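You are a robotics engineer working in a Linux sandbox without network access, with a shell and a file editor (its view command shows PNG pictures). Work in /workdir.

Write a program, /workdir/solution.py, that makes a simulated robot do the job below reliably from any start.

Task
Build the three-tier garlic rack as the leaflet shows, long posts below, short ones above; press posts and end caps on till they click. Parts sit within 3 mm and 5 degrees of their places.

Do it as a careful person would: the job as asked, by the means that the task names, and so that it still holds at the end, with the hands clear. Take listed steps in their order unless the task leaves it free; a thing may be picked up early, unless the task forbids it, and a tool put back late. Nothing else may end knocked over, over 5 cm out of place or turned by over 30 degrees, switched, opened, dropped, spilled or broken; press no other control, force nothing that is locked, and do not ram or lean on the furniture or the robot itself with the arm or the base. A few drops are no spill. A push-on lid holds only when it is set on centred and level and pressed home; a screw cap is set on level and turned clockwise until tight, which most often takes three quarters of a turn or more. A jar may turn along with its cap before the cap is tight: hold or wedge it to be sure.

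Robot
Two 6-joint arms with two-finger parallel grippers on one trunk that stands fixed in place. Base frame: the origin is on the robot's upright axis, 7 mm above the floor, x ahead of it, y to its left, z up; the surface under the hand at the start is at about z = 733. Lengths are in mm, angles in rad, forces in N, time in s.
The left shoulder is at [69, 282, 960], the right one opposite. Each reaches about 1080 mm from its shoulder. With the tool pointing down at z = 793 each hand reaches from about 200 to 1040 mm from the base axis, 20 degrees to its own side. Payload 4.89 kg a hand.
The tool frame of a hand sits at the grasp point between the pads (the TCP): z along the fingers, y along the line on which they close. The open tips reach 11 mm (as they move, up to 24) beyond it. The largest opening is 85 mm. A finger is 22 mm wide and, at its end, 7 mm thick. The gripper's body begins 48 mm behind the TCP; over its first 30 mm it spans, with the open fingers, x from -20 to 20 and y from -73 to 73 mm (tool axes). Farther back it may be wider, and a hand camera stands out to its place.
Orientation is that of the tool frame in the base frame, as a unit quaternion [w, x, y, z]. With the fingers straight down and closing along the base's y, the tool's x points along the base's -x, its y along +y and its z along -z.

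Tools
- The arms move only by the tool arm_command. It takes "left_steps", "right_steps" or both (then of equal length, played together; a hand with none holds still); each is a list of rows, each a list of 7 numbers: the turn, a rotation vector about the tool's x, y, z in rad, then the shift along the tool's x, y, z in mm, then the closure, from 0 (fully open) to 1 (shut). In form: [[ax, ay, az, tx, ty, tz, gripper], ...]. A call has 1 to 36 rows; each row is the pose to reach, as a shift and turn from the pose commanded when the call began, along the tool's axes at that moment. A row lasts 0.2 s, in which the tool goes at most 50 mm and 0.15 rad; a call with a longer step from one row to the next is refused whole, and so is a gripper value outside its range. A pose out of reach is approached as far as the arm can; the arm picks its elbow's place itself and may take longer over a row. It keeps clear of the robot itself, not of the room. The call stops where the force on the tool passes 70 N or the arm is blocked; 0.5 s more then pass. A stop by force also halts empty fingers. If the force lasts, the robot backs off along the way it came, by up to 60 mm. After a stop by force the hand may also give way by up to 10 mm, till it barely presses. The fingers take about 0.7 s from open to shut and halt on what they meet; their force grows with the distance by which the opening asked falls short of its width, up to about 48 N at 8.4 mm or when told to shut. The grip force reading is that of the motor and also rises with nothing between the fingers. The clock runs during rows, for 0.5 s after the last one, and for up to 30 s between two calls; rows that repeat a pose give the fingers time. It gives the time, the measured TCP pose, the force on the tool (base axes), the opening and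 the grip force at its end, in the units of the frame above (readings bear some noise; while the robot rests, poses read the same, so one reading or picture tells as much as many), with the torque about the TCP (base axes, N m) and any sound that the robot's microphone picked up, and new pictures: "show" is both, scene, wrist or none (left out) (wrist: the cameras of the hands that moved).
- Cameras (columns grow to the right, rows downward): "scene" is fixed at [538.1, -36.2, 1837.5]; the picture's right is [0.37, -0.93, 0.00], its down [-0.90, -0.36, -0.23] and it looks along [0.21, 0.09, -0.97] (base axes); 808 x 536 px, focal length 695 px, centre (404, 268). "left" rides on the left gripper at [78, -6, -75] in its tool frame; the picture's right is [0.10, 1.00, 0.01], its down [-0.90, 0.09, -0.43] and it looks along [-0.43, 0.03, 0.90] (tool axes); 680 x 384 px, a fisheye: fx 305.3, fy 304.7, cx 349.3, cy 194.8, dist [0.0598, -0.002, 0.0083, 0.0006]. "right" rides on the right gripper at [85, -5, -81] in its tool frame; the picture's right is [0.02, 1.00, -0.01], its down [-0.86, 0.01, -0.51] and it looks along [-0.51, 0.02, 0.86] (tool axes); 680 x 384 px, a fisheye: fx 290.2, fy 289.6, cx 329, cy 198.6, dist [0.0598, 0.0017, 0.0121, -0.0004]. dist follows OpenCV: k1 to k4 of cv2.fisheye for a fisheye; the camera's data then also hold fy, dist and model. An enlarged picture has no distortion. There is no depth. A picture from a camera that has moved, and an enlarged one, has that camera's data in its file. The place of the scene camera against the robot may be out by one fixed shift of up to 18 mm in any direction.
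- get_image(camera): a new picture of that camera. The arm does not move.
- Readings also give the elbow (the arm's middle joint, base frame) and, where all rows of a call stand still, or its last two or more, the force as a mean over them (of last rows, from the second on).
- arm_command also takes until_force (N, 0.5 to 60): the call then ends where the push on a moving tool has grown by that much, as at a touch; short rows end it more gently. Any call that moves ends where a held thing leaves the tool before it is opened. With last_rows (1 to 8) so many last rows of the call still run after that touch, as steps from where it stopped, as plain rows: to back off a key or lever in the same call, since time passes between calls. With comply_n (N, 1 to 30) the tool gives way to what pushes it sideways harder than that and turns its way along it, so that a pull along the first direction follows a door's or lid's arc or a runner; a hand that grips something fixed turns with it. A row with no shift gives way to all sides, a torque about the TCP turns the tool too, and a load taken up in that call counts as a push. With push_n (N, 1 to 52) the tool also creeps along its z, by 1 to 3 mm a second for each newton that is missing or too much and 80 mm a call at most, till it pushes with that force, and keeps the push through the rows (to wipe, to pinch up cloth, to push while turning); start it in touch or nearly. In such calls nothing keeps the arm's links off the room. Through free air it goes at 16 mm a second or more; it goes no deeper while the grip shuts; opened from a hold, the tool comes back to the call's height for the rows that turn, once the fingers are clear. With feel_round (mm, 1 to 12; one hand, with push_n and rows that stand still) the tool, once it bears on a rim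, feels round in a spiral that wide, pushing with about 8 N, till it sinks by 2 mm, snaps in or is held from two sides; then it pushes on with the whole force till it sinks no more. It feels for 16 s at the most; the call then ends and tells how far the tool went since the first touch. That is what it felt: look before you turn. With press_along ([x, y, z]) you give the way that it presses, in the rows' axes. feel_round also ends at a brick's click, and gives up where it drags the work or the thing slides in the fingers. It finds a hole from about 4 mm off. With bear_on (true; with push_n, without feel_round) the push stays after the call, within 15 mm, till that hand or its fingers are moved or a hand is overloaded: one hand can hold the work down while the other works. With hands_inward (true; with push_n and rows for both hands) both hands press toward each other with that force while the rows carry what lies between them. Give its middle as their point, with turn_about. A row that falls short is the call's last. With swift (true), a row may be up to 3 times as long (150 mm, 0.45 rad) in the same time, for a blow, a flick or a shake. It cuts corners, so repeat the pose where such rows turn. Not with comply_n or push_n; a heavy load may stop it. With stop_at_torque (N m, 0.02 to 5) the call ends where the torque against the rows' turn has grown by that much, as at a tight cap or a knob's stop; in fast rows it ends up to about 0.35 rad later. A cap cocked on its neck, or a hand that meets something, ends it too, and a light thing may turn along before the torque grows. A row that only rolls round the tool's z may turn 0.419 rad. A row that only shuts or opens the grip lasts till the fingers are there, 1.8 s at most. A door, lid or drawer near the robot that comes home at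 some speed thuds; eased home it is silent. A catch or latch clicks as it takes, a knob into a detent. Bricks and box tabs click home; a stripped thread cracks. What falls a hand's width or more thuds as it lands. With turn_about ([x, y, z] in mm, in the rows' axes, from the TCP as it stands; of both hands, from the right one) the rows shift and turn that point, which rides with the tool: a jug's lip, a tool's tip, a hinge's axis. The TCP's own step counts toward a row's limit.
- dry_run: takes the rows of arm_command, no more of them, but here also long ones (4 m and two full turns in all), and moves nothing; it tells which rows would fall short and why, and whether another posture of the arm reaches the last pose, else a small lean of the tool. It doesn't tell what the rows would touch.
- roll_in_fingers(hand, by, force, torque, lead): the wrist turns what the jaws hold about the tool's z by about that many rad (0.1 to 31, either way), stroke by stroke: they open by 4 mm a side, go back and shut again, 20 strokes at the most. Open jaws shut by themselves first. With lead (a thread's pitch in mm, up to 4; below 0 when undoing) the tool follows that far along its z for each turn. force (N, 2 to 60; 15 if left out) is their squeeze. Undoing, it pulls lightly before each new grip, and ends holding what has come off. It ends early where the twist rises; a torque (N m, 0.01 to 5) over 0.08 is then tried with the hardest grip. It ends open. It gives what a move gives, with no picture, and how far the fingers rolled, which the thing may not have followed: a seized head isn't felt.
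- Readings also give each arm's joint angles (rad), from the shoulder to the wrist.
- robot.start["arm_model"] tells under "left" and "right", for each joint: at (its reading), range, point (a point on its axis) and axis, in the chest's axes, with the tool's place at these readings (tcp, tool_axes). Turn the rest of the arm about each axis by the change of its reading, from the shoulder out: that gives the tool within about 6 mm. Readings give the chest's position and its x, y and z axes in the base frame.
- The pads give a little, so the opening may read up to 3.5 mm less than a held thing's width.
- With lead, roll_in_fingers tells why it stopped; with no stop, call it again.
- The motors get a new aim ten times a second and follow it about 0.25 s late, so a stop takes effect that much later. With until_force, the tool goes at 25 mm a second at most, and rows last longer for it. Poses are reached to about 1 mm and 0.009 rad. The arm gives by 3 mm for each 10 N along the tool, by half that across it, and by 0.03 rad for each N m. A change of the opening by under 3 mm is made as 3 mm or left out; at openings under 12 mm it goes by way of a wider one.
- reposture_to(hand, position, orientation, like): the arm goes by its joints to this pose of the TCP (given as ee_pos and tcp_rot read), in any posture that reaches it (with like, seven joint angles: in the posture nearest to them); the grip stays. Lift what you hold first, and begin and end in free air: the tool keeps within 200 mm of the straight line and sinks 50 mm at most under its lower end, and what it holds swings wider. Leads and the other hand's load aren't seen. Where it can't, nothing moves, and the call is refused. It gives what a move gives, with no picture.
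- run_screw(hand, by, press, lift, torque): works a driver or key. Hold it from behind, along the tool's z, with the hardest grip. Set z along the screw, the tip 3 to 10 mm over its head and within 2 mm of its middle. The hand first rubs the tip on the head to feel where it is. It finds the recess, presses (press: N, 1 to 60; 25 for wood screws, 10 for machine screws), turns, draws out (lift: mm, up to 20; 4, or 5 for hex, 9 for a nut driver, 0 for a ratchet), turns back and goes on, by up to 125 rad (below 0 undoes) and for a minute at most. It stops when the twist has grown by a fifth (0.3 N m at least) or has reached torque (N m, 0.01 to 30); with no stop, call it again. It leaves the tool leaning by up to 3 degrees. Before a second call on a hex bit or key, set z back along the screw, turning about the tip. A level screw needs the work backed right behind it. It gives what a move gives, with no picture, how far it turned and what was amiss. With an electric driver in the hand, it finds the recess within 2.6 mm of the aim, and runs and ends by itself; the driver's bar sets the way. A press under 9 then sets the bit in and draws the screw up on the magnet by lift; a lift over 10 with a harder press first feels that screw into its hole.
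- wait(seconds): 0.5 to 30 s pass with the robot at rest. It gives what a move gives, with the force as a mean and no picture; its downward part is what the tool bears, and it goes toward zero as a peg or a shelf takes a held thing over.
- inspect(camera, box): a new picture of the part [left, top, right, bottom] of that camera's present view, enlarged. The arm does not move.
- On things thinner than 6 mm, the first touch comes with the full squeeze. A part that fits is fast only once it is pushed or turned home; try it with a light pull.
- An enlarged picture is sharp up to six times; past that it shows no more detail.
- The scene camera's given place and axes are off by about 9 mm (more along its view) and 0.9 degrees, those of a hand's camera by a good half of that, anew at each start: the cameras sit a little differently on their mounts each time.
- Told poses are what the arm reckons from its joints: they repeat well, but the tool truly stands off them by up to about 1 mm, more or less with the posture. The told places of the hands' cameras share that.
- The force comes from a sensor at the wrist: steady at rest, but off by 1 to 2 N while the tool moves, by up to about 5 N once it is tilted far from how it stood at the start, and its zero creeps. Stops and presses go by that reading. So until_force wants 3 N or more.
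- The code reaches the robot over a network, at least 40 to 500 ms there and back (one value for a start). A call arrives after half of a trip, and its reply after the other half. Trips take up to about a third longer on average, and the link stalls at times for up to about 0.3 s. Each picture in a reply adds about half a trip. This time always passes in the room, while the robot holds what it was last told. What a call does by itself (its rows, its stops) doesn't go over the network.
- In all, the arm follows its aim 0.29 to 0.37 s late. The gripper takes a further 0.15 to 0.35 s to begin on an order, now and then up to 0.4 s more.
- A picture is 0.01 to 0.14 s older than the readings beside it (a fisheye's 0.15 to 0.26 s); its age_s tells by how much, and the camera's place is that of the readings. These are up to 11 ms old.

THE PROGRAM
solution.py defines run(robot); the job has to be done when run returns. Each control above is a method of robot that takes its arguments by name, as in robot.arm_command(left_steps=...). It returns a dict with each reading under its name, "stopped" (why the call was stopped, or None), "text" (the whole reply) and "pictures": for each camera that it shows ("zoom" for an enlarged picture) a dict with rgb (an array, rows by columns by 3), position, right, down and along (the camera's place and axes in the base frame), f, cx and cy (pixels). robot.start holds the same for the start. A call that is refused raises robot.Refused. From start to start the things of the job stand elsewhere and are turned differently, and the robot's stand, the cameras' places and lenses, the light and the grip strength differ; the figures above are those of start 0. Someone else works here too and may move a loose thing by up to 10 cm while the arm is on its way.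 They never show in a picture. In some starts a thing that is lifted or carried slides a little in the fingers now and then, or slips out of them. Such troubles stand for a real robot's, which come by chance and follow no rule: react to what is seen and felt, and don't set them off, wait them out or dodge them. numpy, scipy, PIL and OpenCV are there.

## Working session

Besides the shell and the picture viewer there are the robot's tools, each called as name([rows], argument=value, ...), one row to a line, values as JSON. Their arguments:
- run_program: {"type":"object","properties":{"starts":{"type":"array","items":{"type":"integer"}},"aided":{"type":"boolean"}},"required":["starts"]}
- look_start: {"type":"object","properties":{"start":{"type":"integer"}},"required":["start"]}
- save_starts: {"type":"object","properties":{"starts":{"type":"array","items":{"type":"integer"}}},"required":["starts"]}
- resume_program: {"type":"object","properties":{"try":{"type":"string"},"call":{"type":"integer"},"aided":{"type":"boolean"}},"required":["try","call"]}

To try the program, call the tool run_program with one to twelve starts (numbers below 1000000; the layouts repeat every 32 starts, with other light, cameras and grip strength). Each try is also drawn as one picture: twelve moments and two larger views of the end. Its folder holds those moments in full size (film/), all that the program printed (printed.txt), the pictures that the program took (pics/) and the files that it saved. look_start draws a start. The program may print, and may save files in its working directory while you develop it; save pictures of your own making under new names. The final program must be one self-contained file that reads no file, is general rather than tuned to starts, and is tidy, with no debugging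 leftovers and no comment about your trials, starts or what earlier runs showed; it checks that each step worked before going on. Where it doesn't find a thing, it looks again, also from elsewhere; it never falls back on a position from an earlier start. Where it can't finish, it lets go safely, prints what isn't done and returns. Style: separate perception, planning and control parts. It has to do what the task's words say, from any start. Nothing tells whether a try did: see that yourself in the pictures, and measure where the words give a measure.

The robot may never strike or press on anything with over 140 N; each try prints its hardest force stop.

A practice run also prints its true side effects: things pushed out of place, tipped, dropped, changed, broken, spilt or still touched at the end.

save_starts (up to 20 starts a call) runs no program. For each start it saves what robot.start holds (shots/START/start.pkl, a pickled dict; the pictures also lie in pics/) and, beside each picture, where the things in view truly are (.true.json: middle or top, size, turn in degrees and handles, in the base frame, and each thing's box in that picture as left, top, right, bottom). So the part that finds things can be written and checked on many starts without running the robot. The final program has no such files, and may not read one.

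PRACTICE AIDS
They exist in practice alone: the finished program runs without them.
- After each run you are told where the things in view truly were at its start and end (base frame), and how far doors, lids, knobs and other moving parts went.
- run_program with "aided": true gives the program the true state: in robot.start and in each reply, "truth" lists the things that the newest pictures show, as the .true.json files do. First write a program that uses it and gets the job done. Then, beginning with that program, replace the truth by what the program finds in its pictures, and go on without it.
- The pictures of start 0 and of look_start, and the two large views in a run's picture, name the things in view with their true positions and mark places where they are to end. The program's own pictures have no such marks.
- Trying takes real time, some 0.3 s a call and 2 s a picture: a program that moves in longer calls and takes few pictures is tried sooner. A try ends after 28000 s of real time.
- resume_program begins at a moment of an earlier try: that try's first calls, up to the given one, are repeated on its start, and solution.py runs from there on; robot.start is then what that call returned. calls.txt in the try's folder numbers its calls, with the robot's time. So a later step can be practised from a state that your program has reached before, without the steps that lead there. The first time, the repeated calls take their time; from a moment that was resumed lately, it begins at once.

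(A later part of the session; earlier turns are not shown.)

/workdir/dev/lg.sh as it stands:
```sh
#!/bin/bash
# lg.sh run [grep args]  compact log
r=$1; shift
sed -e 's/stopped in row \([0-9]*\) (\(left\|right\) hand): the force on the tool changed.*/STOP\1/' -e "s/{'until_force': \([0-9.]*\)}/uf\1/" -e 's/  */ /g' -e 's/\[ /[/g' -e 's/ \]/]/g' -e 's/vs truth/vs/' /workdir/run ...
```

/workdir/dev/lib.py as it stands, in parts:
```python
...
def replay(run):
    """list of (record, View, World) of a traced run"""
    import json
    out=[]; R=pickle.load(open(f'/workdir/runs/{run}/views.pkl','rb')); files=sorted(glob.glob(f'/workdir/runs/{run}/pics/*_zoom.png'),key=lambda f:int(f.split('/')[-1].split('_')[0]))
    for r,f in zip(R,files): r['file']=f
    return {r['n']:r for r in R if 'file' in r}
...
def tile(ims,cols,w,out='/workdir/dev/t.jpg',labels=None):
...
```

run_program(starts=[192,193,194,197,199,201,203,204,209,215,218,222], aided=true)

```text
start 192: the program ran to its end; ended at 752 s after 300 calls; force stops 0; side effects: none; picture: runs/019_start192/film.png
truly, at the start (base frame, mm): green basket middle [833.0, -47.0, 758.0], turned -4.0 degrees; yellow basket middle [735.0, 324.0, 758.0], turned -143.0 degrees; red basket middle [761.0, -353.0, 758.0], turned -128.0 degrees; long post middle [729.0, 38.0, 778.0], turned 15.0 degrees; long post middle [724.0, -174.0, 778.0], turned 27.0 degrees; long post middle [836.0, 118.0, 778.0], turned -36.0 degrees; long post middle [821.0, -237.0, 778.0], turned -14.0 degrees; short post middle [662.0, -250.0, 766.0], turned 14.0 degrees; short post middle [703.0, -120.0, 766.0], turned 7.0 degrees; short post middle [768.0, 92.0, 766.0], turned 15.0 degrees; short post middle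 [797.0, 125.0, 766.0], turned -27.0 degrees; end cap middle [684.0, 122.0, 743.0], turned -15.0 degrees; end cap middle [621.0, -55.0, 743.0], turned 5.0 degrees; end cap middle [646.0, -2.0, 743.0], turned 15.0 degrees; end cap middle [663.0, -104.0, 743.0], turned 24.0 degrees
truly, at the end (base frame, mm): green basket middle [835.0, -45.0, 758.0], turned -5.0 degrees; yellow basket middle [836.0, -45.0, 879.0], turned 175.0 degrees; red basket middle [837.0, -45.0, 977.0], turned 175.0 degrees; long post middle [908.0, -109.0, 818.0], turned 42.0 degrees; long post middle [918.0, 5.0, 818.0], turned 37.0 degrees; long post middle [762.0, 19.0, 818.0], turned -41.0 degrees; long post middle [752.0, -95.0, 818.0], turned -157.0 degrees; short post middle [753.0, -95.0, 928.0], turned 24.0 degrees; short post middle [919.0, 5.0, 928.0], turned 17.0 degrees; short post middle [763.0, 19.0, 928.0], turned -50.0 degrees; short post middle [909.0, -109.0, 928.0], turned -173.0 degrees; end cap middle [763.0, 19.0, 1002.0], turned -50.0 degrees; end cap middle [920.0, 5.0, 1002.0], turned 1.0 degrees; end cap middle [754.0, -95.0, 1002.0], turned 24.0 degrees; end cap middle [910.0, -109.0, 1002.0], turned 33.0 degrees
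Looking again: the long post slipped out of the fingers.
Looking again: the long post slipped out of the fingers.
Looking again: the long post slipped out of the fingers.
Looking again: the short post slipped out of the fingers.
The rack is built.

start 193: the program ran to its end; ended at 925 s after 320 calls; force stops 0; side effects: rack short2 was dropped, not set down; picture: runs/019_start193/film.png
truly, at the start (base frame, mm): green basket middle [805.0, -31.0, 776.0], turned -172.0 degrees; red basket middle [724.0, -348.0, 776.0], turned 90.0 degrees; yellow basket middle [738.0, 395.0, 776.0], turned 32.0 degrees; long post middle [760.0, 161.0, 798.0], turned -10.0 degrees; long post middle [843.0, -184.0, 798.0], turned -37.0 degrees; long post middle [922.0, 94.0, 798.0], turned 22.0 degrees; long post middle [733.0, -209.0, 798.0], turned 18.0 degrees; short post middle [603.0, -190.0, 785.0], turned -17.0 degrees; short post middle [756.0, -180.0, 785.0], turned 1.0 degrees; short post middle [702.0, 149.0, 785.0], turned -19.0 degrees; short post middle [667.0, 129.0, 785.0], turned 3.0 degrees; end cap middle [636.0, 52.0, 760.0], turned 78.0 degrees; end cap middle [611.0, 3.0, 760.0], turned 69.0 degrees; end cap middle [615.0, -60.0, 760.0], turned -32.0 degrees; end cap middle [614.0, -111.0, 760.0], turned -21.0 degrees; leaflet middle [970.0, 352.0, 876.0], turned -93.0 degrees
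truly, at the end (base frame, mm): green basket middle [810.0, -22.0, 776.0], turned -174.0 degrees; red basket middle [810.0, -22.0, 904.0], turned -174.0 degrees; yellow basket middle [738.0, 395.0, 776.0], turned 32.0 degrees; long post middle [899.0, -74.0, 840.0], turned -30.0 degrees; long post middle [721.0, 29.0, 840.0], turned -16.0 degrees; long post middle [886.0, 47.0, 840.0], turned -31.0 degrees; long post middle [734.0, -91.0, 840.0], turned -6.0 degrees; short post middle [734.0, -91.0, 956.0], turned -55.0 degrees; short post middle [886.0, 47.0, 956.0], turned -9.0 degrees; short post middle [792.0, 54.0, 785.0], turned -76.0 degrees; short post middle [721.0, 30.0, 956.0], turned -6.0 degrees; end cap middle [636.0, 52.0, 760.0], turned 78.0 degrees; end cap middle [611.0, 3.0, 760.0], turned 69.0 degrees; end cap middle [615.0, -60.0, 760.0], turned -32.0 degrees; end cap middle [614.0, -111.0, 760.0], turned -21.0 degrees
Looking again: the red basket slipped out of the fingers.
Looking again: the short post slipped out of the fingers.
Looking again: the short post slipped out of the fingers.
Looking again: no way is found to go on.
Looking again: no way is found to go on.
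Looking again: no way is found to go on.
Looking again: no way is found to go on.
Looking again: no way is found to go on.
Looking again: no way is found to go on.
Looking again: no way is found to go on.
Looking again: no way is found to go on.
Not done: a short post isn't on; a yellow basket isn't on; a cap isn't on; a cap isn't on; a cap isn't on; a cap isn't on.

start 194: the program ran to its end; ended at 998 s after 355 calls; force stops 0; side effects: none; picture: runs/019_start194/film.png
truly, at the start (base frame, mm): green basket middle [867.0, 76.0, 759.0], turned 138.0 degrees; yellow basket middle [1043.0, -276.0, 759.0], turned 178.0 degrees; red basket middle [731.0, 456.0, 759.0], turned 92.0 degrees; long post middle [711.0, 183.0, 781.0], turned -17.0 degrees; long post middle [860.0, -121.0, 781.0], turned 47.0 degrees; long post middle [855.0, 273.0, 781.0], turned -10.0 degrees; long post middle [796.0, -94.0, 781.0], turned 34.0 degrees; short post middle [699.0, -85.0, 768.0], turned 2.0 degrees; short post middle [757.0, 226.0, 768.0], turned 46.0 degrees; short post middle [793.0, 252.0, 768.0], turned -30.0 degrees; short post middle [977.0, -109.0, 741.0], turned -163.0 degrees; end cap middle [683.0, 125.0, 742.0], turned 28.0 degrees; end cap middle [684.0, 51.0, 742.0], turned 23.0 degrees; end cap middle [707.0, -8.0, 742.0], turned 30.0 degrees; end cap middle [727.0, -47.0, 742.0], turned -2.0 degrees
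truly, at the end (base frame, mm): green basket middle [879.0, 111.0, 759.0], turned 133.0 degrees; yellow basket middle [880.0, 111.0, 894.0], turned 133.0 degrees; red basket middle [880.0, 110.0, 1002.0], turned -47.0 degrees; long post middle [867.0, 219.0, 826.0], turned -19.0 degrees; long post middle [773.0, 132.0, 826.0], turned 60.0 degrees; long post middle [985.0, 90.0, 826.0], turned -17.0 degrees; long post middle [892.0, 4.0, 826.0], turned -116.0 degrees; short post middle [774.0, 131.0, 948.0], turned 15.0 degrees; short post middle [867.0, 218.0, 948.0], turned 44.0 degrees; short post middle [892.0, 4.0, 948.0], turned -108.0 degrees; short post middle [986.0, 91.0, 948.0], turned 153.0 degrees; end cap middle [774.0, 131.0, 1030.0], turned 41.0 degrees; end cap middle [986.0, 90.0, 1030.0], turned 35.0 degrees; end cap middle [893.0, 3.0, 1030.0], turned 42.0 degrees; end cap middle [867.0, 218.0, 1030.0], turned 26.0 degrees
Looking again: the long post slipped out of the fingers.
Looking again: the left hand didn't get there (out of reach).
Looking again: no way is found to go on.
Looking again: the short post slipped out of the fingers.
Looking again: the short post slipped out of the fingers.
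The rack is built.

start 197: the program ran to its end; ended at 1335 s after 414 calls; force stops 0; side effects: none; picture: runs/019_start197/film.png
truly, at the start (base frame, mm): green basket middle [837.0, -14.0, 771.0], turned -125.0 degrees; yellow basket middle [732.0, 317.0, 771.0], turned -102.0 degrees; red basket middle [964.0, -367.0, 771.0], turned 60.0 degrees; long post middle [747.0, -166.0, 793.0], turned 11.0 degrees; long post middle [903.0, -158.0, 793.0], turned -14.0 degrees; long post middle [712.0, 169.0, 793.0], turned -12.0 degrees; long post middle [676.0, -174.0, 793.0], turned -5.0 degrees; short post middle [806.0, -204.0, 780.0], turned -31.0 degrees; short post middle [645.0, 132.0, 780.0], turned 7.0 degrees; short post middle [773.0, 109.0, 780.0], turned -3.0 degrees; short post middle [832.0, 170.0, 780.0], turned -29.0 degrees; end cap middle [682.0, 85.0, 756.0], turned 144.0 degrees; end cap middle [662.0, 16.0, 756.0], turned 138.0 degrees; end cap middle [680.0, -31.0, 756.0], turned -8.0 degrees; end cap middle [656.0, -91.0, 756.0], turned -13.0 degrees
truly, at the end (base frame, mm): green basket middle [837.0, -13.0, 771.0], turned -125.0 degrees; yellow basket middle [837.0, -13.0, 900.0], turned 55.0 degrees; red basket middle [964.0, -367.0, 771.0], turned 60.0 degrees; long post middle [934.0, 20.0, 836.0], turned 22.0 degrees; long post middle [838.0, -115.0, 836.0], turned -19.0 degrees; long post middle [835.0, 90.0, 836.0], turned 79.0 degrees; long post middle [739.0, -46.0, 836.0], turned 4.0 degrees; short post middle [839.0, -115.0, 951.0], turned -22.0 degrees; short post middle [740.0, -45.0, 951.0], turned 70.0 degrees; short post middle [870.0, -2.0, 887.0], turned -36.0 degrees; short post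 middle [836.0, 90.0, 951.0], turned -19.0 degrees; end cap middle [682.0, 85.0, 756.0], turned 144.0 degrees; end cap middle [662.0, 16.0, 756.0], turned 138.0 degrees; end cap middle [680.0, -31.0, 756.0], turned -8.0 degrees; end cap middle [656.0, -91.0, 756.0], turned -13.0 degrees
Looking again: the long post slipped out of the fingers.
Looking again: the fingers didn't close on the yellow basket.
Looking again: the left hand didn't get there (out of reach).
Looking again: the short post slipped out of the fingers.
Looking again: the short post slipped out of the fingers.
Looking again: no way is found to go on.
Looking again: no way is found to go on.
Looking again: no way is found to go on.
Looking again: no way is found to go on.
Looking again: no way is found to go on.
Looking again: no way is found to go on.
Looking again: no way is found to go on.
Looking again: no way is found to go on.
Not done: a short post isn't on; a red basket isn't on; a cap isn't on; a cap isn't on; a cap isn't on; a cap isn't on.

start 199: the program ran to its end; ended at 653 s after 219 calls; force stops 0; side effects: rack long1 was dropped, not set down; picture: runs/019_start199/film.png
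truly, at the start (base frame, mm): green basket middle [853.0, -41.0, 765.0], turned -62.0 degrees; red basket middle [898.0, -422.0, 765.0], turned -96.0 degrees; yellow basket middle [910.0, 362.0, 765.0], turned -53.0 degrees; long post middle [839.0, 193.0, 787.0], turned 29.0 degrees; long post middle [779.0, -175.0, 787.0], turned -18.0 degrees; long post middle [684.0, -158.0, 787.0], turned -21.0 degrees; long post middle [877.0, -198.0, 787.0], turned -58.0 degrees; short post middle [713.0, 210.0, 774.0], turned -12.0 degrees; short post middle [736.0, -205.0, 774.0], turned -16.0 degrees; short post middle [984.0, 145.0, 774.0], turned 3.0 degrees; short post middle [761.0, 187.0, 774.0], turned -7.0 degrees; end cap middle [702.0, 87.0, 748.0], turned 112.0 degrees; end cap middle [708.0, 36.0, 748.0], turned 178.0 degrees; end cap middle [702.0, -33.0, 748.0], turned -143.0 degrees; end cap middle [677.0, -64.0, 748.0], turned -10.0 degrees
truly, at the end (base frame, mm): green basket middle [854.0, -41.0, 765.0], turned -62.0 degrees; red basket middle [898.0, -422.0, 765.0], turned -96.0 degrees; yellow basket middle [910.0, 362.0, 765.0], turned -53.0 degrees; long post middle [758.0, 5.0, 831.0], turned 12.0 degrees; long post middle [784.0, -133.0, 747.0], turned -146.0 degrees; long post middle [869.0, 65.0, 831.0], turned -8.0 degrees; long post middle [839.0, -146.0, 831.0], turned -44.0 degrees; short post middle [713.0, 210.0, 774.0], turned -12.0 degrees; short post middle [736.0, -205.0, 774.0], turned -16.0 degrees; short post middle [984.0, 145.0, 774.0], turned 3.0 degrees; short post middle [761.0, 187.0, 774.0], turned -7.0 degrees; end cap middle [702.0, 87.0, 748.0], turned 112.0 degrees; end cap middle [708.0, 36.0, 748.0], turned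 178.0 degrees; end cap middle [702.0, -33.0, 748.0], turned -143.0 degrees; end cap middle [677.0, -64.0, 748.0], turned -10.0 degrees
Looking again: the long post slipped out of the fingers.
Looking again: the long post slipped out of the fingers.
Looking again: the long post slipped out of the fingers.
Looking again: no way is found to go on.
Looking again: no way is found to go on.
Looking again: no way is found to go on.
Looking again: no way is found to go on.
Looking again: no way is found to go on.
Looking again: no way is found to go on.
Not done: a long post isn't on; a red basket isn't on; a short post isn't on; a short post isn't on; a short post isn't on; a short post isn't on; a yellow basket isn't on; a cap isn't on; a cap isn't on; a cap isn't on; a cap isn't on.

start 201: the program ran to its end; ended at 824 s after 310 calls; force stops 0; side effects: none; picture: runs/019_start201/film.png
truly, at the start (base frame, mm): green basket middle [890.0, -104.0, 777.0], turned 68.0 degrees; red basket middle [865.0, 223.0, 777.0], turned 64.0 degrees; yellow basket middle [787.0, -497.0, 777.0], turned -100.0 degrees; long post middle [750.0, -60.0, 800.0], turned -12.0 degrees; long post middle [819.0, 69.0, 800.0], turned -39.0 degrees; long post middle [704.0, -247.0, 800.0], turned 26.0 degrees; long post middle [750.0, -303.0, 800.0], turned 6.0 degrees; short post middle [703.0, -301.0, 787.0], turned 6.0 degrees; short post middle [722.0, -214.0, 787.0], turned -17.0 degrees; short post middle [749.0, 61.0, 787.0], turned 4.0 degrees; short post middle [899.0, 48.0, 787.0], turned -20.0 degrees; end cap middle [776.0, -1.0, 760.0], turned 16.0 degrees; end cap middle [688.0, 3.0, 760.0], turned -16.0 degrees; end cap middle [724.0, -110.0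, 760.0], turned 16.0 degrees; end cap middle [701.0, -62.0, 760.0], turned 4.0 degrees
truly, at the end (base frame, mm): green basket middle [891.0, -105.0, 777.0], turned 68.0 degrees; red basket middle [891.0, -105.0, 913.0], turned 68.0 degrees; yellow basket middle [891.0, -104.0, 1022.0], turned 68.0 degrees; long post middle [983.0, -47.0, 845.0], turned -7.0 degrees; long post middle [864.0, 1.0, 845.0], turned -99.0 degrees; long post middle [798.0, -162.0, 845.0], turned -12.0 degrees; long post middle [917.0, -210.0, 845.0], turned 14.0 degrees; short post middle [917.0, -210.0, 968.0], turned 13.0 degrees; short post middle [798.0, -162.0, 968.0], turned 37.0 degrees; short post middle [983.0, -47.0, 968.0], turned -17.0 degrees; short post middle [864.0, 1.0, 968.0], turned -11.0 degrees; end cap middle [918.0, -210.0, 1051.0], turned 7.0 degrees; end cap middle [799.0, -162.0, 1051.0], turned -23.0 degrees; end cap middle [865.0, 1.0, 1051.0], turned 38.0 degrees; end cap middle [984.0, -47.0, 1051.0], turned 27.0 degrees
Looking again: the long post slipped out of the fingers.
Looking again: the long post slipped out of the fingers.
Looking again: the short post slipped out of the fingers.
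Looking again: the short post slipped out of the fingers.
The rack is built.

start 203: the program ran to its end; ended at 1009 s after 353 calls; force stops 0; side effects: none; picture: runs/019_start203/film.png
truly, at the start (base frame, mm): green basket middle [873.0, -123.0, 774.0], turned -98.0 degrees; red basket middle [899.0, -458.0, 774.0], turned 149.0 degrees; yellow basket middle [877.0, 223.0, 774.0], turned 49.0 degrees; long post middle [711.0, 71.0, 797.0], turned 1.0 degrees; long post middle [886.0, 81.0, 797.0], turned -11.0 degrees; long post middle [810.0, -242.0, 797.0], turned 36.0 degrees; long post middle [753.0, -234.0, 797.0], turned -10.0 degrees; short post middle [995.0, -73.0, 783.0], turned 19.0 degrees; short post middle [688.0, -306.0, 783.0], turned -22.0 degrees; short post middle [926.0, -279.0, 756.0], turned 105.0 degrees; short post middle [962.0, 3.0, 783.0], turned 29.0 degrees; end cap middle [801.0, 48.0, 757.0], turned -154.0 degrees; end cap middle [714.0, -20.0, 757.0], turned -75.0 degrees; end cap middle [684.0, -109.0, 757.0], turned 117.0 degrees; end cap middle [690.0, -192.0, 757.0], turned -9.0 degrees
truly, at the end (base frame, mm): green basket middle [875.0, -122.0, 774.0], turned -99.0 degrees; red basket middle [875.0, -122.0, 909.0], turned -99.0 degrees; yellow basket middle [876.0, -122.0, 1017.0], turned 81.0 degrees; long post middle [925.0, -217.0, 841.0], turned -87.0 degrees; long post middle [825.0, -26.0, 841.0], turned 3.0 degrees; long post middle [951.0, -45.0, 841.0], turned 58.0 degrees; long post middle [799.0, -198.0, 841.0], turned -4.0 degrees; short post middle [925.0, -218.0, 963.0], turned 61.0 degrees; short post middle [799.0, -198.0, 963.0], turned -15.0 degrees; short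 post middle [951.0, -46.0, 963.0], turned 112.0 degrees; short post middle [826.0, -26.0, 963.0], turned 50.0 degrees; end cap middle [952.0, -46.0, 1045.0], turned -133.0 degrees; end cap middle [800.0, -199.0, 1045.0], turned -54.0 degrees; end cap middle [926.0, -218.0, 1045.0], turned 125.0 degrees; end cap middle [826.0, -27.0, 1045.0], turned -18.0 degrees
Looking again: the short post slipped out of the fingers.
Looking again: the short post slipped out of the fingers.
Looking again: the long post slipped out of the fingers.
Looking again: the long post slipped out of the fingers.
The rack is built.

start 204: the program ran to its end; ended at 1045 s after 346 calls; force stops 0; side effects: none; picture: runs/019_start204/film.png
truly, at the start (base frame, mm): green basket middle [911.0, -4.0, 763.0], turned -114.0 degrees; yellow basket middle [765.0, 353.0, 763.0], turned -84.0 degrees; red basket middle [856.0, -365.0, 763.0], turned -112.0 degrees; long post middle [747.0, -155.0, 783.0], turned 32.0 degrees; long post middle [846.0, 175.0, 783.0], turned -45.0 degrees; long post middle [793.0, -190.0, 783.0], turned 49.0 degrees; long post middle [766.0, 125.0, 783.0], turned -23.0 degrees; short post middle [756.0, 186.0, 771.0], turned 14.0 degrees; short post middle [772.0, -12.0, 771.0], turned 4.0 degrees; short post middle [851.0, -159.0, 747.0], turned 126.0 degrees; short post middle [1067.0, -119.0, 747.0], turned -171.0 degrees; end cap middle [711.0, 106.0, 748.0], turned -73.0 degrees; end cap middle [694.0, 44.0, 748.0], turned -6.0 degrees; end cap middle [730.0, -4.0, 748.0], turned 7.0 degrees; end cap middle [702.0, -144.0, 748.0], turned 18.0 degrees
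truly, at the end (base frame, mm): green basket middle [912.0, -4.0, 763.0], turned -114.0 degrees; yellow basket middle [913.0, -3.0, 881.0], turned -114.0 degrees; red basket middle [856.0, -365.0, 763.0], turned -112.0 degrees; long post middle [994.0, 44.0, 822.0], turned 38.0 degrees; long post middle [892.0, 89.0, 822.0], turned -43.0 degrees; long post middle [830.0, -51.0, 822.0], turned -57.0 degrees; long post middle [932.0, -96.0, 822.0], turned -2.0 degrees; short post middle [892.0, 89.0, 929.0], turned 20.0 degrees; short post middle [830.0, -50.0, 929.0], turned 11.0 degrees; short post middle [933.0, -96.0, 929.0], turned 111.0 degrees; short post middle [1069.0, -113.0, 747.0], turned -175.0 degrees; end cap middle [711.0, 106.0, 748.0], turned -73.0 degrees; end cap middle [694.0, 44.0, 748.0], turned -6.0 degrees; end cap middle [730.0, -4.0, 748.0], turned 7.0 degrees; end cap middle [702.0, -144.0, 748.0], turned 18.0 degrees
Looking again: the long post slipped out of the fingers.
Looking again: the long post slipped out of the fingers.
Looking again: the long post slipped out of the fingers.
Looking again: the long post slipped out of the fingers.
Looking again: the fingers didn't close on the short post.
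Looking again: no way is found to go on.
Looking again: no way is found to go on.
Looking again: no way is found to go on.
Looking again: no way is found to go on.
Looking again: no way is found to go on.
Looking again: no way is found to go on.
Looking again: no way is found to go on.
Not done: a short post isn't on; a red basket isn't on; a cap isn't on; a cap isn't on; a cap isn't on; a cap isn't on.

start 209: the program ran to its end; ended at 620 s after 225 calls; force stops 0; side effects: none; picture: runs/019_start209/film.png
truly, at the start (base frame, mm): green basket middle [922.0, -91.0, 770.0], turned 1.0 degrees; red basket middle [851.0, -433.0, 770.0], turned -175.0 degrees; yellow basket middle [881.0, 187.0, 770.0], turned 169.0 degrees; long post middle [722.0, 99.0, 792.0], turned 25.0 degrees; long post middle [785.0, -214.0, 792.0], turned -41.0 degrees; long post middle [745.0, -182.0, 792.0], turned 23.0 degrees; long post middle [951.0, 68.0, 792.0], turned -36.0 degrees; short post middle [791.0, 21.0, 779.0], turned -24.0 degrees; short post middle [744.0, -269.0, 779.0], turned 37.0 degrees; short post middle [766.0, -71.0, 779.0], turned 0.0 degrees; short post middle [867.0, -293.0, 753.0], turned -45.0 degrees; end cap middle [765.0, 69.0, 754.0], turned 175.0 degrees; end cap middle [756.0, -140.0, 754.0], turned 15.0 degrees; end cap middle [700.0, -164.0, 754.0], turned 140.0 degrees; end cap middle [688.0, -241.0, 754.0], turned 110.0 degrees
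truly, at the end (base frame, mm): green basket middle [900.0, -150.0, 770.0], turned -90.0 degrees; red basket middle [851.0, -433.0, 770.0], turned -175.0 degrees; yellow basket middle [881.0, 187.0, 770.0], turned 169.0 degrees; long post middle [961.0, -67.0, 834.0], turned -13.0 degrees; long post middle [838.0, -233.0, 834.0], turned -42.0 degrees; long post middle [960.0, -233.0, 834.0], turned 38.0 degrees; long post middle [859.0, -32.0, 753.0], turned -63.0 degrees; short post middle [791.0, 21.0, 779.0], turned -24.0 degrees; short post middle [744.0, -269.0, 779.0], turned 37.0 degrees; short post middle [766.0, -71.0, 779.0], turned 0.0 degrees; short post middle [867.0, -293.0, 753.0], turned -45.0 degrees; end cap middle [765.0, 69.0, 754.0], turned 175.0 degrees; end cap middle [756.0, -140.0, 754.0], turned 15.0 degrees; end cap middle [700.0, -164.0, 754.0], turned 140.0 degrees; end cap middle [688.0, -241.0, 754.0], turned 110.0 degrees
Looking again: the long post slipped out of the fingers.
Looking again: the long post slipped out of the fingers.
Looking again: no way is found to go on.
Looking again: no way is found to go on.
Looking again: no way is found to go on.
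Looking again: no way is found to go on.
Looking again: no way is found to go on.
Looking again: no way is found to go on.
Looking again: no way is found to go on.
Not done: a long post isn't on; a red basket isn't on; a short post isn't on; a short post isn't on; a short post isn't on; a short post isn't on; a yellow basket isn't on; a cap isn't on; a cap isn't on; a cap isn't on; a cap isn't on.

start 215: the program ran to its end; ended at 1149 s after 339 calls; force stops 0; side effects: rack long0 on the floor; picture: runs/019_start215/film.png
truly, at the start (base frame, mm): green basket middle [901.0, -85.0, 765.0], turned -46.0 degrees; red basket middle [853.0, -404.0, 765.0], turned 141.0 degrees; yellow basket middle [909.0, 263.0, 765.0], turned 19.0 degrees; long post middle [988.0, 79.0, 788.0], turned -9.0 degrees; long post middle [723.0, -296.0, 788.0], turned 15.0 degrees; long post middle [817.0, 106.0, 788.0], turned 3.0 degrees; long post middle [797.0, -210.0, 788.0], turned 35.0 degrees; short post middle [924.0, 93.0, 775.0], turned -7.0 degrees; short post middle [1021.0, -271.0, 775.0], turned -22.0 degrees; short post middle [861.0, -207.0, 775.0], turned -9.0 degrees; short post middle [781.0, 49.0, 775.0], turned 23.0 degrees; end cap middle [744.0, 17.0, 749.0], turned 4.0 degrees; end cap middle [738.0, -27.0, 749.0], turned -123.0 degrees; end cap middle [757.0, -77.0, 749.0], turned -5.0 degrees; end cap middle [733.0, -219.0, 749.0], turned -10.0 degrees
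truly, at the end (base frame, mm): green basket middle [891.0, -60.0, 765.0], turned -39.0 degrees; red basket middle [853.0, -404.0, 765.0], turned 141.0 degrees; yellow basket middle [909.0, 263.0, 765.0], turned 19.0 degrees; long post middle [-156.0, 516.0, 8.0], turned 178.0 degrees; long post middle [918.0, -163.0, 832.0], turned 21.0 degrees; long post middle [997.0, -66.0, 832.0], turned -6.0 degrees; long post middle [786.0, -55.0, 832.0], turned 55.0 degrees; short post middle [924.0, 93.0, 775.0], turned -7.0 degrees; short post middle [1021.0, -271.0, 775.0], turned -22.0 degrees; short post middle [861.0, -207.0, 775.0], turned -9.0 degrees; short post middle [781.0, 49.0, 775.0], turned 23.0 degrees; end cap middle [744.0, 17.0, 749.0], turned 4.0 degrees; end cap middle [738.0, -27.0, 749.0], turned -123.0 degrees; end cap middle [757.0, -77.0, 749.0], turned -5.0 degrees; end cap middle [733.0, -219.0, 749.0], turned -10.0 degrees
Looking again: the long post slipped out of the fingers.
Looking again: no way is found to go on.
Looking again: no way is found to go on.
Looking again: no way is found to go on.
Looking again: no way is found to go on.
Looking again: no way is found to go on.
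Looking again: no way is found to go on.
Looking again: no way is found to go on.
Not done: a long post isn't on; a red basket isn't on; a short post isn't on; a short post isn't on; a short post isn't on; a short post isn't on; a yellow basket isn't on; a cap isn't on; a cap isn't on; a cap isn't on; a cap isn't on.

start 218: the program ran to its end; ended at 1329 s after 429 calls; force stops 0; side effects: none; picture: runs/019_start218/film.png
truly, at the start (base frame, mm): green basket middle [888.0, 107.0, 777.0], turned 19.0 degrees; red basket middle [817.0, -356.0, 777.0], turned 44.0 degrees; yellow basket middle [687.0, 480.0, 777.0], turned 65.0 degrees; long post middle [746.0, 337.0, 800.0], turned 0.0 degrees; long post middle [722.0, -55.0, 800.0], turned -35.0 degrees; long post middle [732.0, 240.0, 800.0], turned -20.0 degrees; long post middle [791.0, 235.0, 800.0], turned -10.0 degrees; short post middle [734.0, -183.0, 759.0], turned 176.0 degrees; short post middle [721.0, 188.0, 786.0], turned -38.0 degrees; short post middle [838.0, -115.0, 786.0], turned 24.0 degrees; short post middle [879.0, -77.0, 759.0], turned -100.0 degrees; end cap middle [676.0, 206.0, 760.0], turned -4.0 degrees; end cap middle [762.0, 69.0, 760.0], turned -49.0 degrees; end cap middle [662.0, 96.0, 760.0], turned 48.0 degrees; end cap middle [663.0, -90.0, 760.0], turned 159.0 degrees
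truly, at the end (base frame, mm): green basket middle [891.0, 108.0, 777.0], turned 19.0 degrees; red basket middle [892.0, 108.0, 912.0], turned 19.0 degrees; yellow basket middle [893.0, 108.0, 1021.0], turned 19.0 degrees; long post middle [995.0, 75.0, 844.0], turned 139.0 degrees; long post middle [954.0, 196.0, 844.0], turned -1.0 degrees; long post middle [788.0, 141.0, 844.0], turned -174.0 degrees; long post middle [829.0, 19.0, 844.0], turned -37.0 degrees; short post middle [995.0, 75.0, 967.0], turned 67.0 degrees; short post middle [955.0, 196.0, 967.0], turned -35.0 degrees; short post middle [789.0, 141.0, 967.0], turned -86.0 degrees; short post middle [830.0, 19.0, 967.0], turned 108.0 degrees; end cap middle [790.0, 140.0, 1049.0], turned -132.0 degrees; end cap middle [996.0, 75.0, 1049.0], turned -92.0 degrees; end cap middle [830.0, 19.0, 1049.0], turned 22.0 degrees; end cap middle [955.0, 196.0, 1049.0], turned 178.0 degrees
Looking again: the long post slipped out of the fingers.
Looking again: the long post slipped out of the fingers.
Looking again: the fingers didn't close on the red basket.
Looking again: the short post slipped out of the fingers.
Looking again: the short post slipped out of the fingers.
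Looking again: the cap slipped out of the fingers.
Looking again: the cap doesn't go onto its place.
The rack is built.

start 222: the program ran to its end; ended at 1049 s after 376 calls; force stops 0; side effects: rack long2 was dropped, not set down; picture: runs/019_start222/film.png
truly, at the start (base frame, mm): green basket middle [924.0, 51.0, 760.0], turned 6.0 degrees; yellow basket middle [881.0, 401.0, 760.0], turned 115.0 degrees; red basket middle [832.0, -267.0, 760.0], turned -113.0 degrees; long post middle [666.0, 220.0, 780.0], turned -12.0 degrees; long post middle [721.0, 161.0, 780.0], turned -17.0 degrees; long post middle [824.0, -135.0, 780.0], turned -26.0 degrees; long post middle [910.0, 223.0, 780.0], turned 6.0 degrees; short post middle [701.0, -100.0, 744.0], turned 119.0 degrees; short post middle [788.0, 195.0, 768.0], turned -5.0 degrees; short post middle [879.0, -112.0, 744.0], turned -171.0 degrees; short post middle [994.0, -90.0, 744.0], turned -91.0 degrees; end cap middle [779.0, 80.0, 745.0], turned -144.0 degrees; end cap middle [738.0, 225.0, 745.0], turned -104.0 degrees; end cap middle [683.0, 170.0, 745.0], turned -55.0 degrees; end cap middle [793.0, 5.0, 745.0], turned 32.0 degrees
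truly, at the end (base frame, mm): green basket middle [912.0, 51.0, 760.0], turned 80.0 degrees; yellow basket middle [912.0, 51.0, 880.0], turned 80.0 degrees; red basket middle [913.0, 51.0, 977.0], turned -100.0 degrees; long post middle [869.0, 138.0, 820.0], turned -36.0 degrees; long post middle [842.0, -16.0, 820.0], turned -27.0 degrees; long post middle [954.0, -35.0, 820.0], turned -44.0 degrees; long post middle [981.0, 118.0, 820.0], turned -19.0 degrees; short post middle [955.0, -35.0, 928.0], turned 110.0 degrees; short post middle [869.0, 137.0, 928.0], turned -30.0 degrees; short post middle [843.0, -16.0, 928.0], turned 50.0 degrees; short post middle [981.0, 118.0, 928.0], turned 146.0 degrees; end cap middle [982.0, 118.0, 1002.0], turned -169.0 degrees; end cap middle [870.0, 137.0, 1002.0], turned 101.0 degrees; end cap middle [844.0, -16.0, 1002.0], turned -50.0 degrees; end cap middle [956.0, -35.0, 1002.0], turned 37.0 degrees
Looking again: the long post slipped out of the fingers.
Looking again: the short post isn't where it was.
Looking again: the short post slipped out of the fingers.
Looking again: the cap slipped out of the fingers.
Looking again: the cap didn't click.
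The rack is built.
```

```bash
cd /workdir; for s in 193 194 197 199 204 209 215 218 222; do echo == $s; W=210 dev/lg.sh 019_start$s -E "DROP|^\[[0-9 ]*\] stock.*new \[\(|take failed|ARRIVE the (left|right)|PRINT.*(click|place|where)|missing \{'" | sed -e 's/array(//g' -e 's/)//g' -e 's/stock [0-9]*s//' | awk '!s[substr($0,index($0,"]"))]++' | head -12; done
```

```text
== 193
[83 210] DROP red basket at [727. -302. 888.]
[100 261]  7 missing {} new [('red basket', [724., -348., 776.], [-0., -0., 1.]]
[132 341] DROP short post at [785. 51. 943.]
[149 394]  7 missing {} new [('short post', [792., 55., 785.], [-0., -0., 1.]]
[153 413] DROP short post at [699. -122. 932.]
[170 465]  7 missing {} new [('short post', [712., -115., 785.], [0., -0., 1.]]
== 194
[51 140] DROP long post at [795. -94. 852.]
[69 192]  7 missing {} new [('long post', [794., -94., 782.], [0., 0., 1.]]
[114 308] DROP short post at [826. 148. 939.]
[115 314] ARRIVE the left hand didn't get there (out of reach from [791.7 251.5 785.9] goal [886.09 -28.85 997.02] [0.3 -0.16 -0.94] at [825.4 148.4 992.8] slack 30 roll 0.13 21
[134 367]  7 missing {'short post': 1} new []
[146 416]  11 missing {'short post': 1} new []
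[157 457]  15 missing {'short post': 1} new []
[224 646]  7 missing {} new [('short post', [795., 230., 743.], [-0.95, 0.31, 0.]]
[231 673] DROP short post at [830. 219. 967.]
[248 724]  7 missing {} new [('short post', [788., 216., 743.], [0.89, -0.46, -0.]]
[254 753] DROP short post at [754. 234. 926.]
[271 804]  7 missing {} new [('short post', [774., 266., 743.], [1. , -0.01, -0.]]
== 197
[56 168]  7 missing {} new [('long post', [743., 162., 754.], [0.92, 0.4 , 0.]]
[121 352] take failed: widths [25.5, 0.0, 26.1] wanted 4.0
[137 401]  7 missing {} new [('yellow basket', [781., 299., 771.], [-0., -0., 1.]]
[143 437] DROP yellow basket at [853. 77. 913.]
[144 443] ARRIVE the left hand didn't get there (out of reach from [723.2 310.4 777.7] goal [833.03 23.25 937.78] [0. 0. -1.] at [800.7 107.2 946.4] slack 27 roll -1.27 19
[163 499]  7 missing {} new [('yellow basket', [783., 309., 771.], [-0., 0., 1.]]
[184 569] DROP short post at [894. 44. 959.]
[202 625]  7 missing {} new [('short post', [868., -0., 887.], [-0.59, -0.81, 0.]]
[236 715] DROP short post at [727. -18. 936.]
[253 768]  7 missing {} new [('short post', [705., 170., 754.], [0.26, -0.97, 0.]]
[390 1219]  7 missing {'cap': 2} new []
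[402 1271]  11 missing {'cap': 1} new [('cap', [682., -31., 755.], [-0., -0., 1.]]
== 199
[22 75] DROP long post at [778. -175. 846.]
[39 124]  7 missing {} new [('long post', [763., -118., 748.], [-0.24, 0.97, 0.]]
[92 247] DROP long post at [779. -171. 868.]
[109 298]  7 missing {} new [('long post', [769., -162., 748.], [-0.41, 0.91, 0.]]
[115 324] DROP long post at [791. -207. 908.]
[132 375]  7 missing {} new [('long post', [783., -133., 748.], [-0.56, 0.83, 0.]]
== 204
[51 152] DROP long post at [781. 104. 859.]
[69 208]  7 missing {} new [('long post', [776., 110., 783.], [0., -0., 1.]]
[86 253] DROP long post at [792. -190. 859.]
[104 307]  7 missing {} new [('long post', [793., -190., 783.], [0., 0., 1.]]
[109 327] DROP long post at [806. -142. 859.]
[127 381]  7 missing {} new [('long post', [805., -137., 783.], [-0., 0., 1.]]
[132 400] DROP long post at [807. -129. 859.]
[149 453]  7 missing {} new [('long post', [806., -132., 783.], [0., 0., 1.]]
[221 636] take failed: widths [85.1, 58.8, 85.1] wanted 64.9
== 209
[33 101] DROP long post at [771. 65. 865.]
[50 148]  7 missing {} new [('long post', [721., 99., 793.], [0., -0., 1.]]
[98 248] DROP long post at [923. 35. 865.]
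[116 298]  7 missing {} new [('long post', [859., -32., 755.], [-0.89, -0.46, 0.]]
== 215
[64 158] DROP long post at [887. 20. 824.]
[82 211]  7 missing {'long post': 1} new []
[94 266]  11 missing {'long post': 1} new []
[104 304]  15 missing {'long post': 1} new []
== 218
[23 92] DROP long post at [721. -54. 859.]
[43 154]  7 missing {} new [('long post', [721., -54., 801.], [-0., 0., 1.]]
[95 289] DROP long post at [766. 173. 868.]
[112 345]  7 missing {} new [('long post', [733., 210., 761.], [-0.66, 0.75, 0.]]
[137 430] take failed: widths [26.3, 0.0, 26.0] wanted 4.2
[153 482]  7 missing {} new [('red basket', [853., -424., 778.], [-0., -0., 1.]]
[170 533] DROP short post at [837. -115. 870.]
[187 589]  7 missing {} new [('short post', [827., -73., 761.], [-0.24, 0.97, 0.]]
[191 610] DROP short post at [739. -210. 884.]
[209 668]  7 missing {} new [('short post', [725., -147., 761.], [0.31, 0.95, -0.]]
[347 1048]  7 missing {} new [('cap', [842., 487., 761.], [-0., 0., -1.]]
[387 1190] PRINT Looking again: the cap doesn't go onto its place.
== 222
[36 125] DROP long post at [957. -28. 854.]
[55 182]  7 missing {} new [('long post', [958., -29., 820.], [0., 0., 1.]]
[95 280] PRINT Looking again: the short post isn't where it was.
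[208 588] DROP short post at [807. -102. 909.]
[225 643]  7 missing {} new [('short post', [723., 67., 744.], [0.37, -0.93, -0.]]
[280 785] DROP cap at [738. 225. 843.]
[297 837]  7 missing {} new [('cap', [738., 243., 745.], [-1. , -0.06, -0.]]
[340 938] PRINT Looking again: the cap didn't click.
[356 990]  7 missing {} new [('cap', [836., -78., 745.], [-0.94, -0.35, 0.]]
```

```bash
cd /workdir && cat dev/lib.py
```

```text
import sys,types,glob,pickle,numpy as np,cv2,time
np.set_printoptions(suppress=True,linewidth=200,precision=3)
S=types.ModuleType('S'); sys.modules['S']=S
for f in sorted(glob.glob('/workdir/src/*.py')): exec(compile(open(f).read(),f,'exec'),S.__dict__)
def draw(view,things,k=1,others=None):
    im=np.clip(view.rgb[:,:,::-1],0,255).astype(np.uint8).copy()
    im=cv2.resize(im,None,fx=k,fy=k,interpolation=cv2.INTER_CUBIC)
    for t in things:
        o=S.Outline(t,view,things if others is None else others)
        if len(o)<3: continue
        near=max(1,.5*o.zoom); off,d=o.offsets(near+1)
        for p,a,b in zip(o.pixels,off,d):
            cv2.circle(im,tuple(int(round(x)) for x in ((p+.5)*k-.5)*16),16,(255,255,0) if abs(a)<near and b>.15 else (255,0,255),-1,cv2.LINE_AA,4)
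    return im
def from_truth(T):
    s=[t for t in T if 'basket' in t['name']][0]['size'][0]/188; out=[]
    for t in T:
        c=np.array(t['centre']); n=t['name']; z=t['foot_top_z'][0]
        if 'basket' in n: out.append(S.Thing('basket',[*c[:2],z],S.yawed(np.radians(t['yaw'])),s,n.split()[0]))
        elif n!='leaflet' and t['tilt']<30: out.append(S.Thing(n.replace('end ',''),[*c[:2],z],None,s))
    return out
def views_of(d):
    V=[]
    for x in d['data']:
        b=[]; c=x['cam']; st=x['state']
        if c!='scene':
            q=st[c+'_tcp_rot']; b=[S.Thing('fingers',st[c+'_ee_pos'],S.Rotation.from_quat([*q[1:],q[0]]).as_matrix(),shape=S.finger_shape(round(st[c+'_grip_width']),2))]
        V.append(S.View(c,x['pic'],np.zeros(6),b))
    return V
def replay(run):
    """list of (record, View, World) of a traced run"""
    import json
    out=[]; R=pickle.load(open(f'/workdir/runs/{run}/views.pkl','rb')); files=sorted(glob.glob(f'/workdir/runs/{run}/pics/*_zoom.png'),key=lambda f:int(f.split('/')[-1].split('_')[0]))
    for r,f in zip(R,files): r['file']=f
    return {r['n']:r for r in R if 'file' in r}
def view(r,corr=None):
    pic=dict(r['pic'],rgb=cv2.imread(r['file'])[:,:,::-1]); c=r['cam']
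    b=[S.Balls(*x) for x in r['balls']] if c=='scene' else [S.Thing('fingers',r['arms'][c][0][:3,3],r['arms'][c][0][:3,:3],shape=S.finger_shape(round(r['arms'][c][1]),1))]
    return S.View(c,pic,r['corr'] if corr is None else corr[c],b)
def world(r):
    w=r['world']; W=S.World(w['ground'],w['scale'],[S.Thing(*t) for t in w['loose']],S.Thing(*w['leaflet']),w['order'],w['outline'])
    if w['base']: W.rack=S.Rack(S.Thing(*w['base']),w['order']); W.rack.built=[W.rack.places[i] for i in w['built']]
    return W
def held(r):
    h=r['arms'][r['cam']][2]; return h and S.Thing(*h)
def tile(ims,cols,w,out='/workdir/dev/t.jpg',labels=None):
    cells=[]
    for i,im in enumerate(ims):
        k=w/max(im.shape[:2]); im=cv2.resize(im,None,fx=k,fy=k,interpolation=cv2.INTER_AREA); c=np.zeros((w,w,3),np.uint8); c[:im.shape[0],:im.shape[1]]=im[:w,:w]
        if labels: cv2.putText(c,str(labels[i]),(4,16),0,.55,(0,255,255),1,cv2.LINE_AA)
        cells.append(c)
    while len(cells)%cols: cells.append(0*cells[0])
    cv2.imwrite(out,np.vstack([np.hstack(cells[i:i+cols]) for i in range(0,len(cells),cols)]))
```

```bash
cd /workdir/dev && W=150 ./lg.sh 019_start222 | sed -n '/DROP cap/,/didn.t click/p' | grep -v nudge | tail -16; echo; W=150 ./lg.sh 019_start218 | sed -n '/^\[347/,/go onto/p' | grep -v nudge | tail -24; echo;  W=170 ./lg.sh 019_start204 | grep -B5 "take failed"; python - <<'EOF'
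from lib import *
ims=[];lab=[]
for s,n in [(193,None),(197,None),(199,None),(209,None)]:
    R=replay('019_start%d'%s); ks=[k for k in R][-7:]; ims.append(cv2.imread(R[ks[3]]['file'])); lab.append(s)
R=replay('019_start194'); ks=[k for k in R if 115<k<=134]
for k in ks[1:5]: ims.append(cv2.imread(R[k]['file'])); lab.append('194_%d'%k)
tile(ims,4,480,labels=lab)
EOF
```

```text
[313 881] refit cap True d [0.1 0.6 0.] tilt [14. -117. 0.] gap 0.7 sup [0.75 1.] vs [0.4 0.3 0.1] tilt 90
[314 887] cmd r uf6.0 [721.8, 240.0, 763.4] F [-0.7, 0.6, 0.4] w 36.3 
[318 898] held cap d [-1. 0.5 0.] tilt [-0. 0. -0.] sup [0.75 0.74] vs [-0.9 0.9 -0.7] tilt 90
[319 898] rack True d [0.2 0.5 0.3] rot [-1. -4. -1.] sup [0.96 0.42] vs [0.5 0.3 -0.1] tilt 0
[319 898] aim [837.28 110.29 1018.37] w 20.0
[321 902] cmd r uf6.0 [837.1, 110.3, 1028.4] F [0.1, 1.5, 1.7] w 20.0 STOP4
[323 904] held cap d [1.5 2.6 0.7] tilt [-47. -84. -4.] sup [0.86 0.83] vs [0.2 2.7 -0.1] tilt 91
[324 904] rack True d [0.1 -0.3 0.] rot [-1. -4. 0.] sup [0.96 0.42] vs [0.5 0. -0.1] tilt 0
[324 904] aim [837.13 109.66 1019.62] w 20.0
[326 908] cmd r uf6.0 [836.5, 109.7, 1029.7] F [-0.2, 0.7, 2.1] w 20.0 STOP4
[327 917] TEXT 'time_s: 917.1\nleft_ee_pos: [482.2, 520.8, 1081.3]\nleft_tcp_rot: [-0.001, 0.003, 1.0, 0.002]\nleft_force: [1.3, -1.0, -0.5]\nleft_mea
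[327 917] cmd r {'push_n': 12.0, 'feel_round': 4} [834.0, 111.1, 1019.2] F [-1.0, 0.7, 1.5] w 20.0 stopped in row 3 (right hand): it sank and bears ag
[328 919] PRESS grip
[333 927] cmd r {} [834.7, 111.5, 1014.9] F [0.0, 0.8, 1.1] w 36.8 thud, thud 
[336 932] PRESS tips
[340 938] PRINT Looking again: the cap didn't click.

[356 1085] held cap SLID d [-3. -0.2 -5.7] tilt [33. -2. 256.] sup [0.86 0.75] vs [-1.7 -0.1 2.1] tilt 90
[356 1085] aim [704.85 325.04 784.38] w 22.7
[358 1090] cmd l uf6.0 [705.1, 325.2, 786.5] F [-1.3, -0.7, 0.5] w 22.7 STOP5
[361 1094] refit cap True d [2.1 -0.7 -0.] tilt [0. 7. -0.] gap 2.2 sup [0.79 1.] vs [0.1 0.3 1.8] tilt 90
[361 1094] CARRY right cap [692. 324. 762.] -> [787. 139. 1039.] seat lean 40/50 camz -0.8 cost 0.3
[365 1110] refit cap True d [-1.2 0.9 0.] tilt [0. 1. 0.] gap 1.5 sup [0.66 1.] vs [-1. 1.3 1.8] tilt 90
[366 1117] cmd r uf6.0 [674.5, 324.9, 778.7] F [-1.6, 0.6, 1.2] w 39.5 
[370 1130] held cap d [1.1 -0.2 -0.1] tilt [0. 0. -0.] sup [0.75 0.74] vs [-0.8 0.5 0.4] tilt 179
[371 1130] rack True d [-0.2 0. -0.1] rot [-1. -2. -1.] sup [0.96 0.66] vs [-0.9 0.1 0.9] tilt 0
[371 1130] aim [769.38 142.53 1066.15] w 23.2
[373 1136] cmd r uf6.0 [769.0, 141.7, 1077.0] F [-1.7, 0.1, 2.2] w 23.2 STOP4
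[375 1138] held cap d [0.6 -0.3 -0.4] tilt [0. 0. -0.] sup [0.72 0.78] vs [-0.3 0.2 0.7] tilt 180
[376 1138] rack True d [-0.1 -0.1 -0.5] rot [-2. -2. 0.] sup [0.96 0.67] vs [-0.9 -0. 0.4] tilt 0
[376 1138] aim [768.72 142.79 1066.07] w 23.2
[378 1144] cmd r uf6.0 [769.0, 142.9, 1077.2] F [-1.4, 0.7, 1.5] w 23.2 STOP4
[379 1161] TEXT 'time_s: 1161.3\nleft_ee_pos: [479.5, 520.1, 1079.3]\nleft_tcp_rot: [0.0, -0.001, 1.0, -0.001]\nleft_force: [-0.3, -1.1, 0.8]\nleft_me
[379 1161] cmd r {'push_n': 12.0, 'feel_round': 4} [769.0, 142.5, 1077.0] F [-1.1, 2.3, 7.9] w 23.2 
[382 1166] held cap d [0.6 0.5 0.5] tilt [0. 0. -0.] sup [0.76 0.72] vs [-0.1 0.1 1.4] tilt 180
[383 1166] rack True d [0.1 0.2 0.7] rot [-2. -2. -7.] sup [0.95 0.65] vs [-0.8 0.2 1.1] tilt 0
[383 1166] aim [768.48 143.25 1066.27] w 23.2
[385 1171] cmd r uf6.0 [768.1, 143.7, 1077.5] F [-1.7, 1.0, 2.8] w 23.2 STOP4
[386 1188] TEXT 'time_s: 1188.5\nleft_ee_pos: [479.5, 520.1, 1079.3]\nleft_tcp_rot: [0.0, -0.001, 1.0, -0.001]\nleft_force: [-0.5, -1.2, 1.2]\nleft_me
[386 1188] cmd r {'push_n': 12.0, 'feel_round': 4} [767.7, 142.9, 1077.2] F [-0.3, 1.8, 8.6] w 23.2 
[387 1190] PRINT Looking again: the cap doesn't go onto its place.

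[213 613] nudge [-1.3 -0.1 -8.3] [828.7 -50.8 943.4] F [-0.1 0.2 25.4] w 18.5
[214 614] nudge [1.3 0.1 16.1] [829.2 -50.9 943.6] F [0.4 0. -0.7] w 18.5
[216 618] CARRY right short post [1066. -119. 749.] -> [917. -170. 749.] aside lean 40/11 camz -0.2 cost 3.5
[218 625] refit short post True d [-0.6 0. -0.] tilt [6. 1. -0.] gap 0.6 sup [0.93 1.] vs [-1. -0. 2.4] tilt 90
[219 631] cmd r uf6.0 [1063.5, -119.4, 763.7] F [0.8, 0.3, -0.4] w 85.1 
[221 636] take failed: widths [85.1, 58.8, 85.1] wanted 64.9
```

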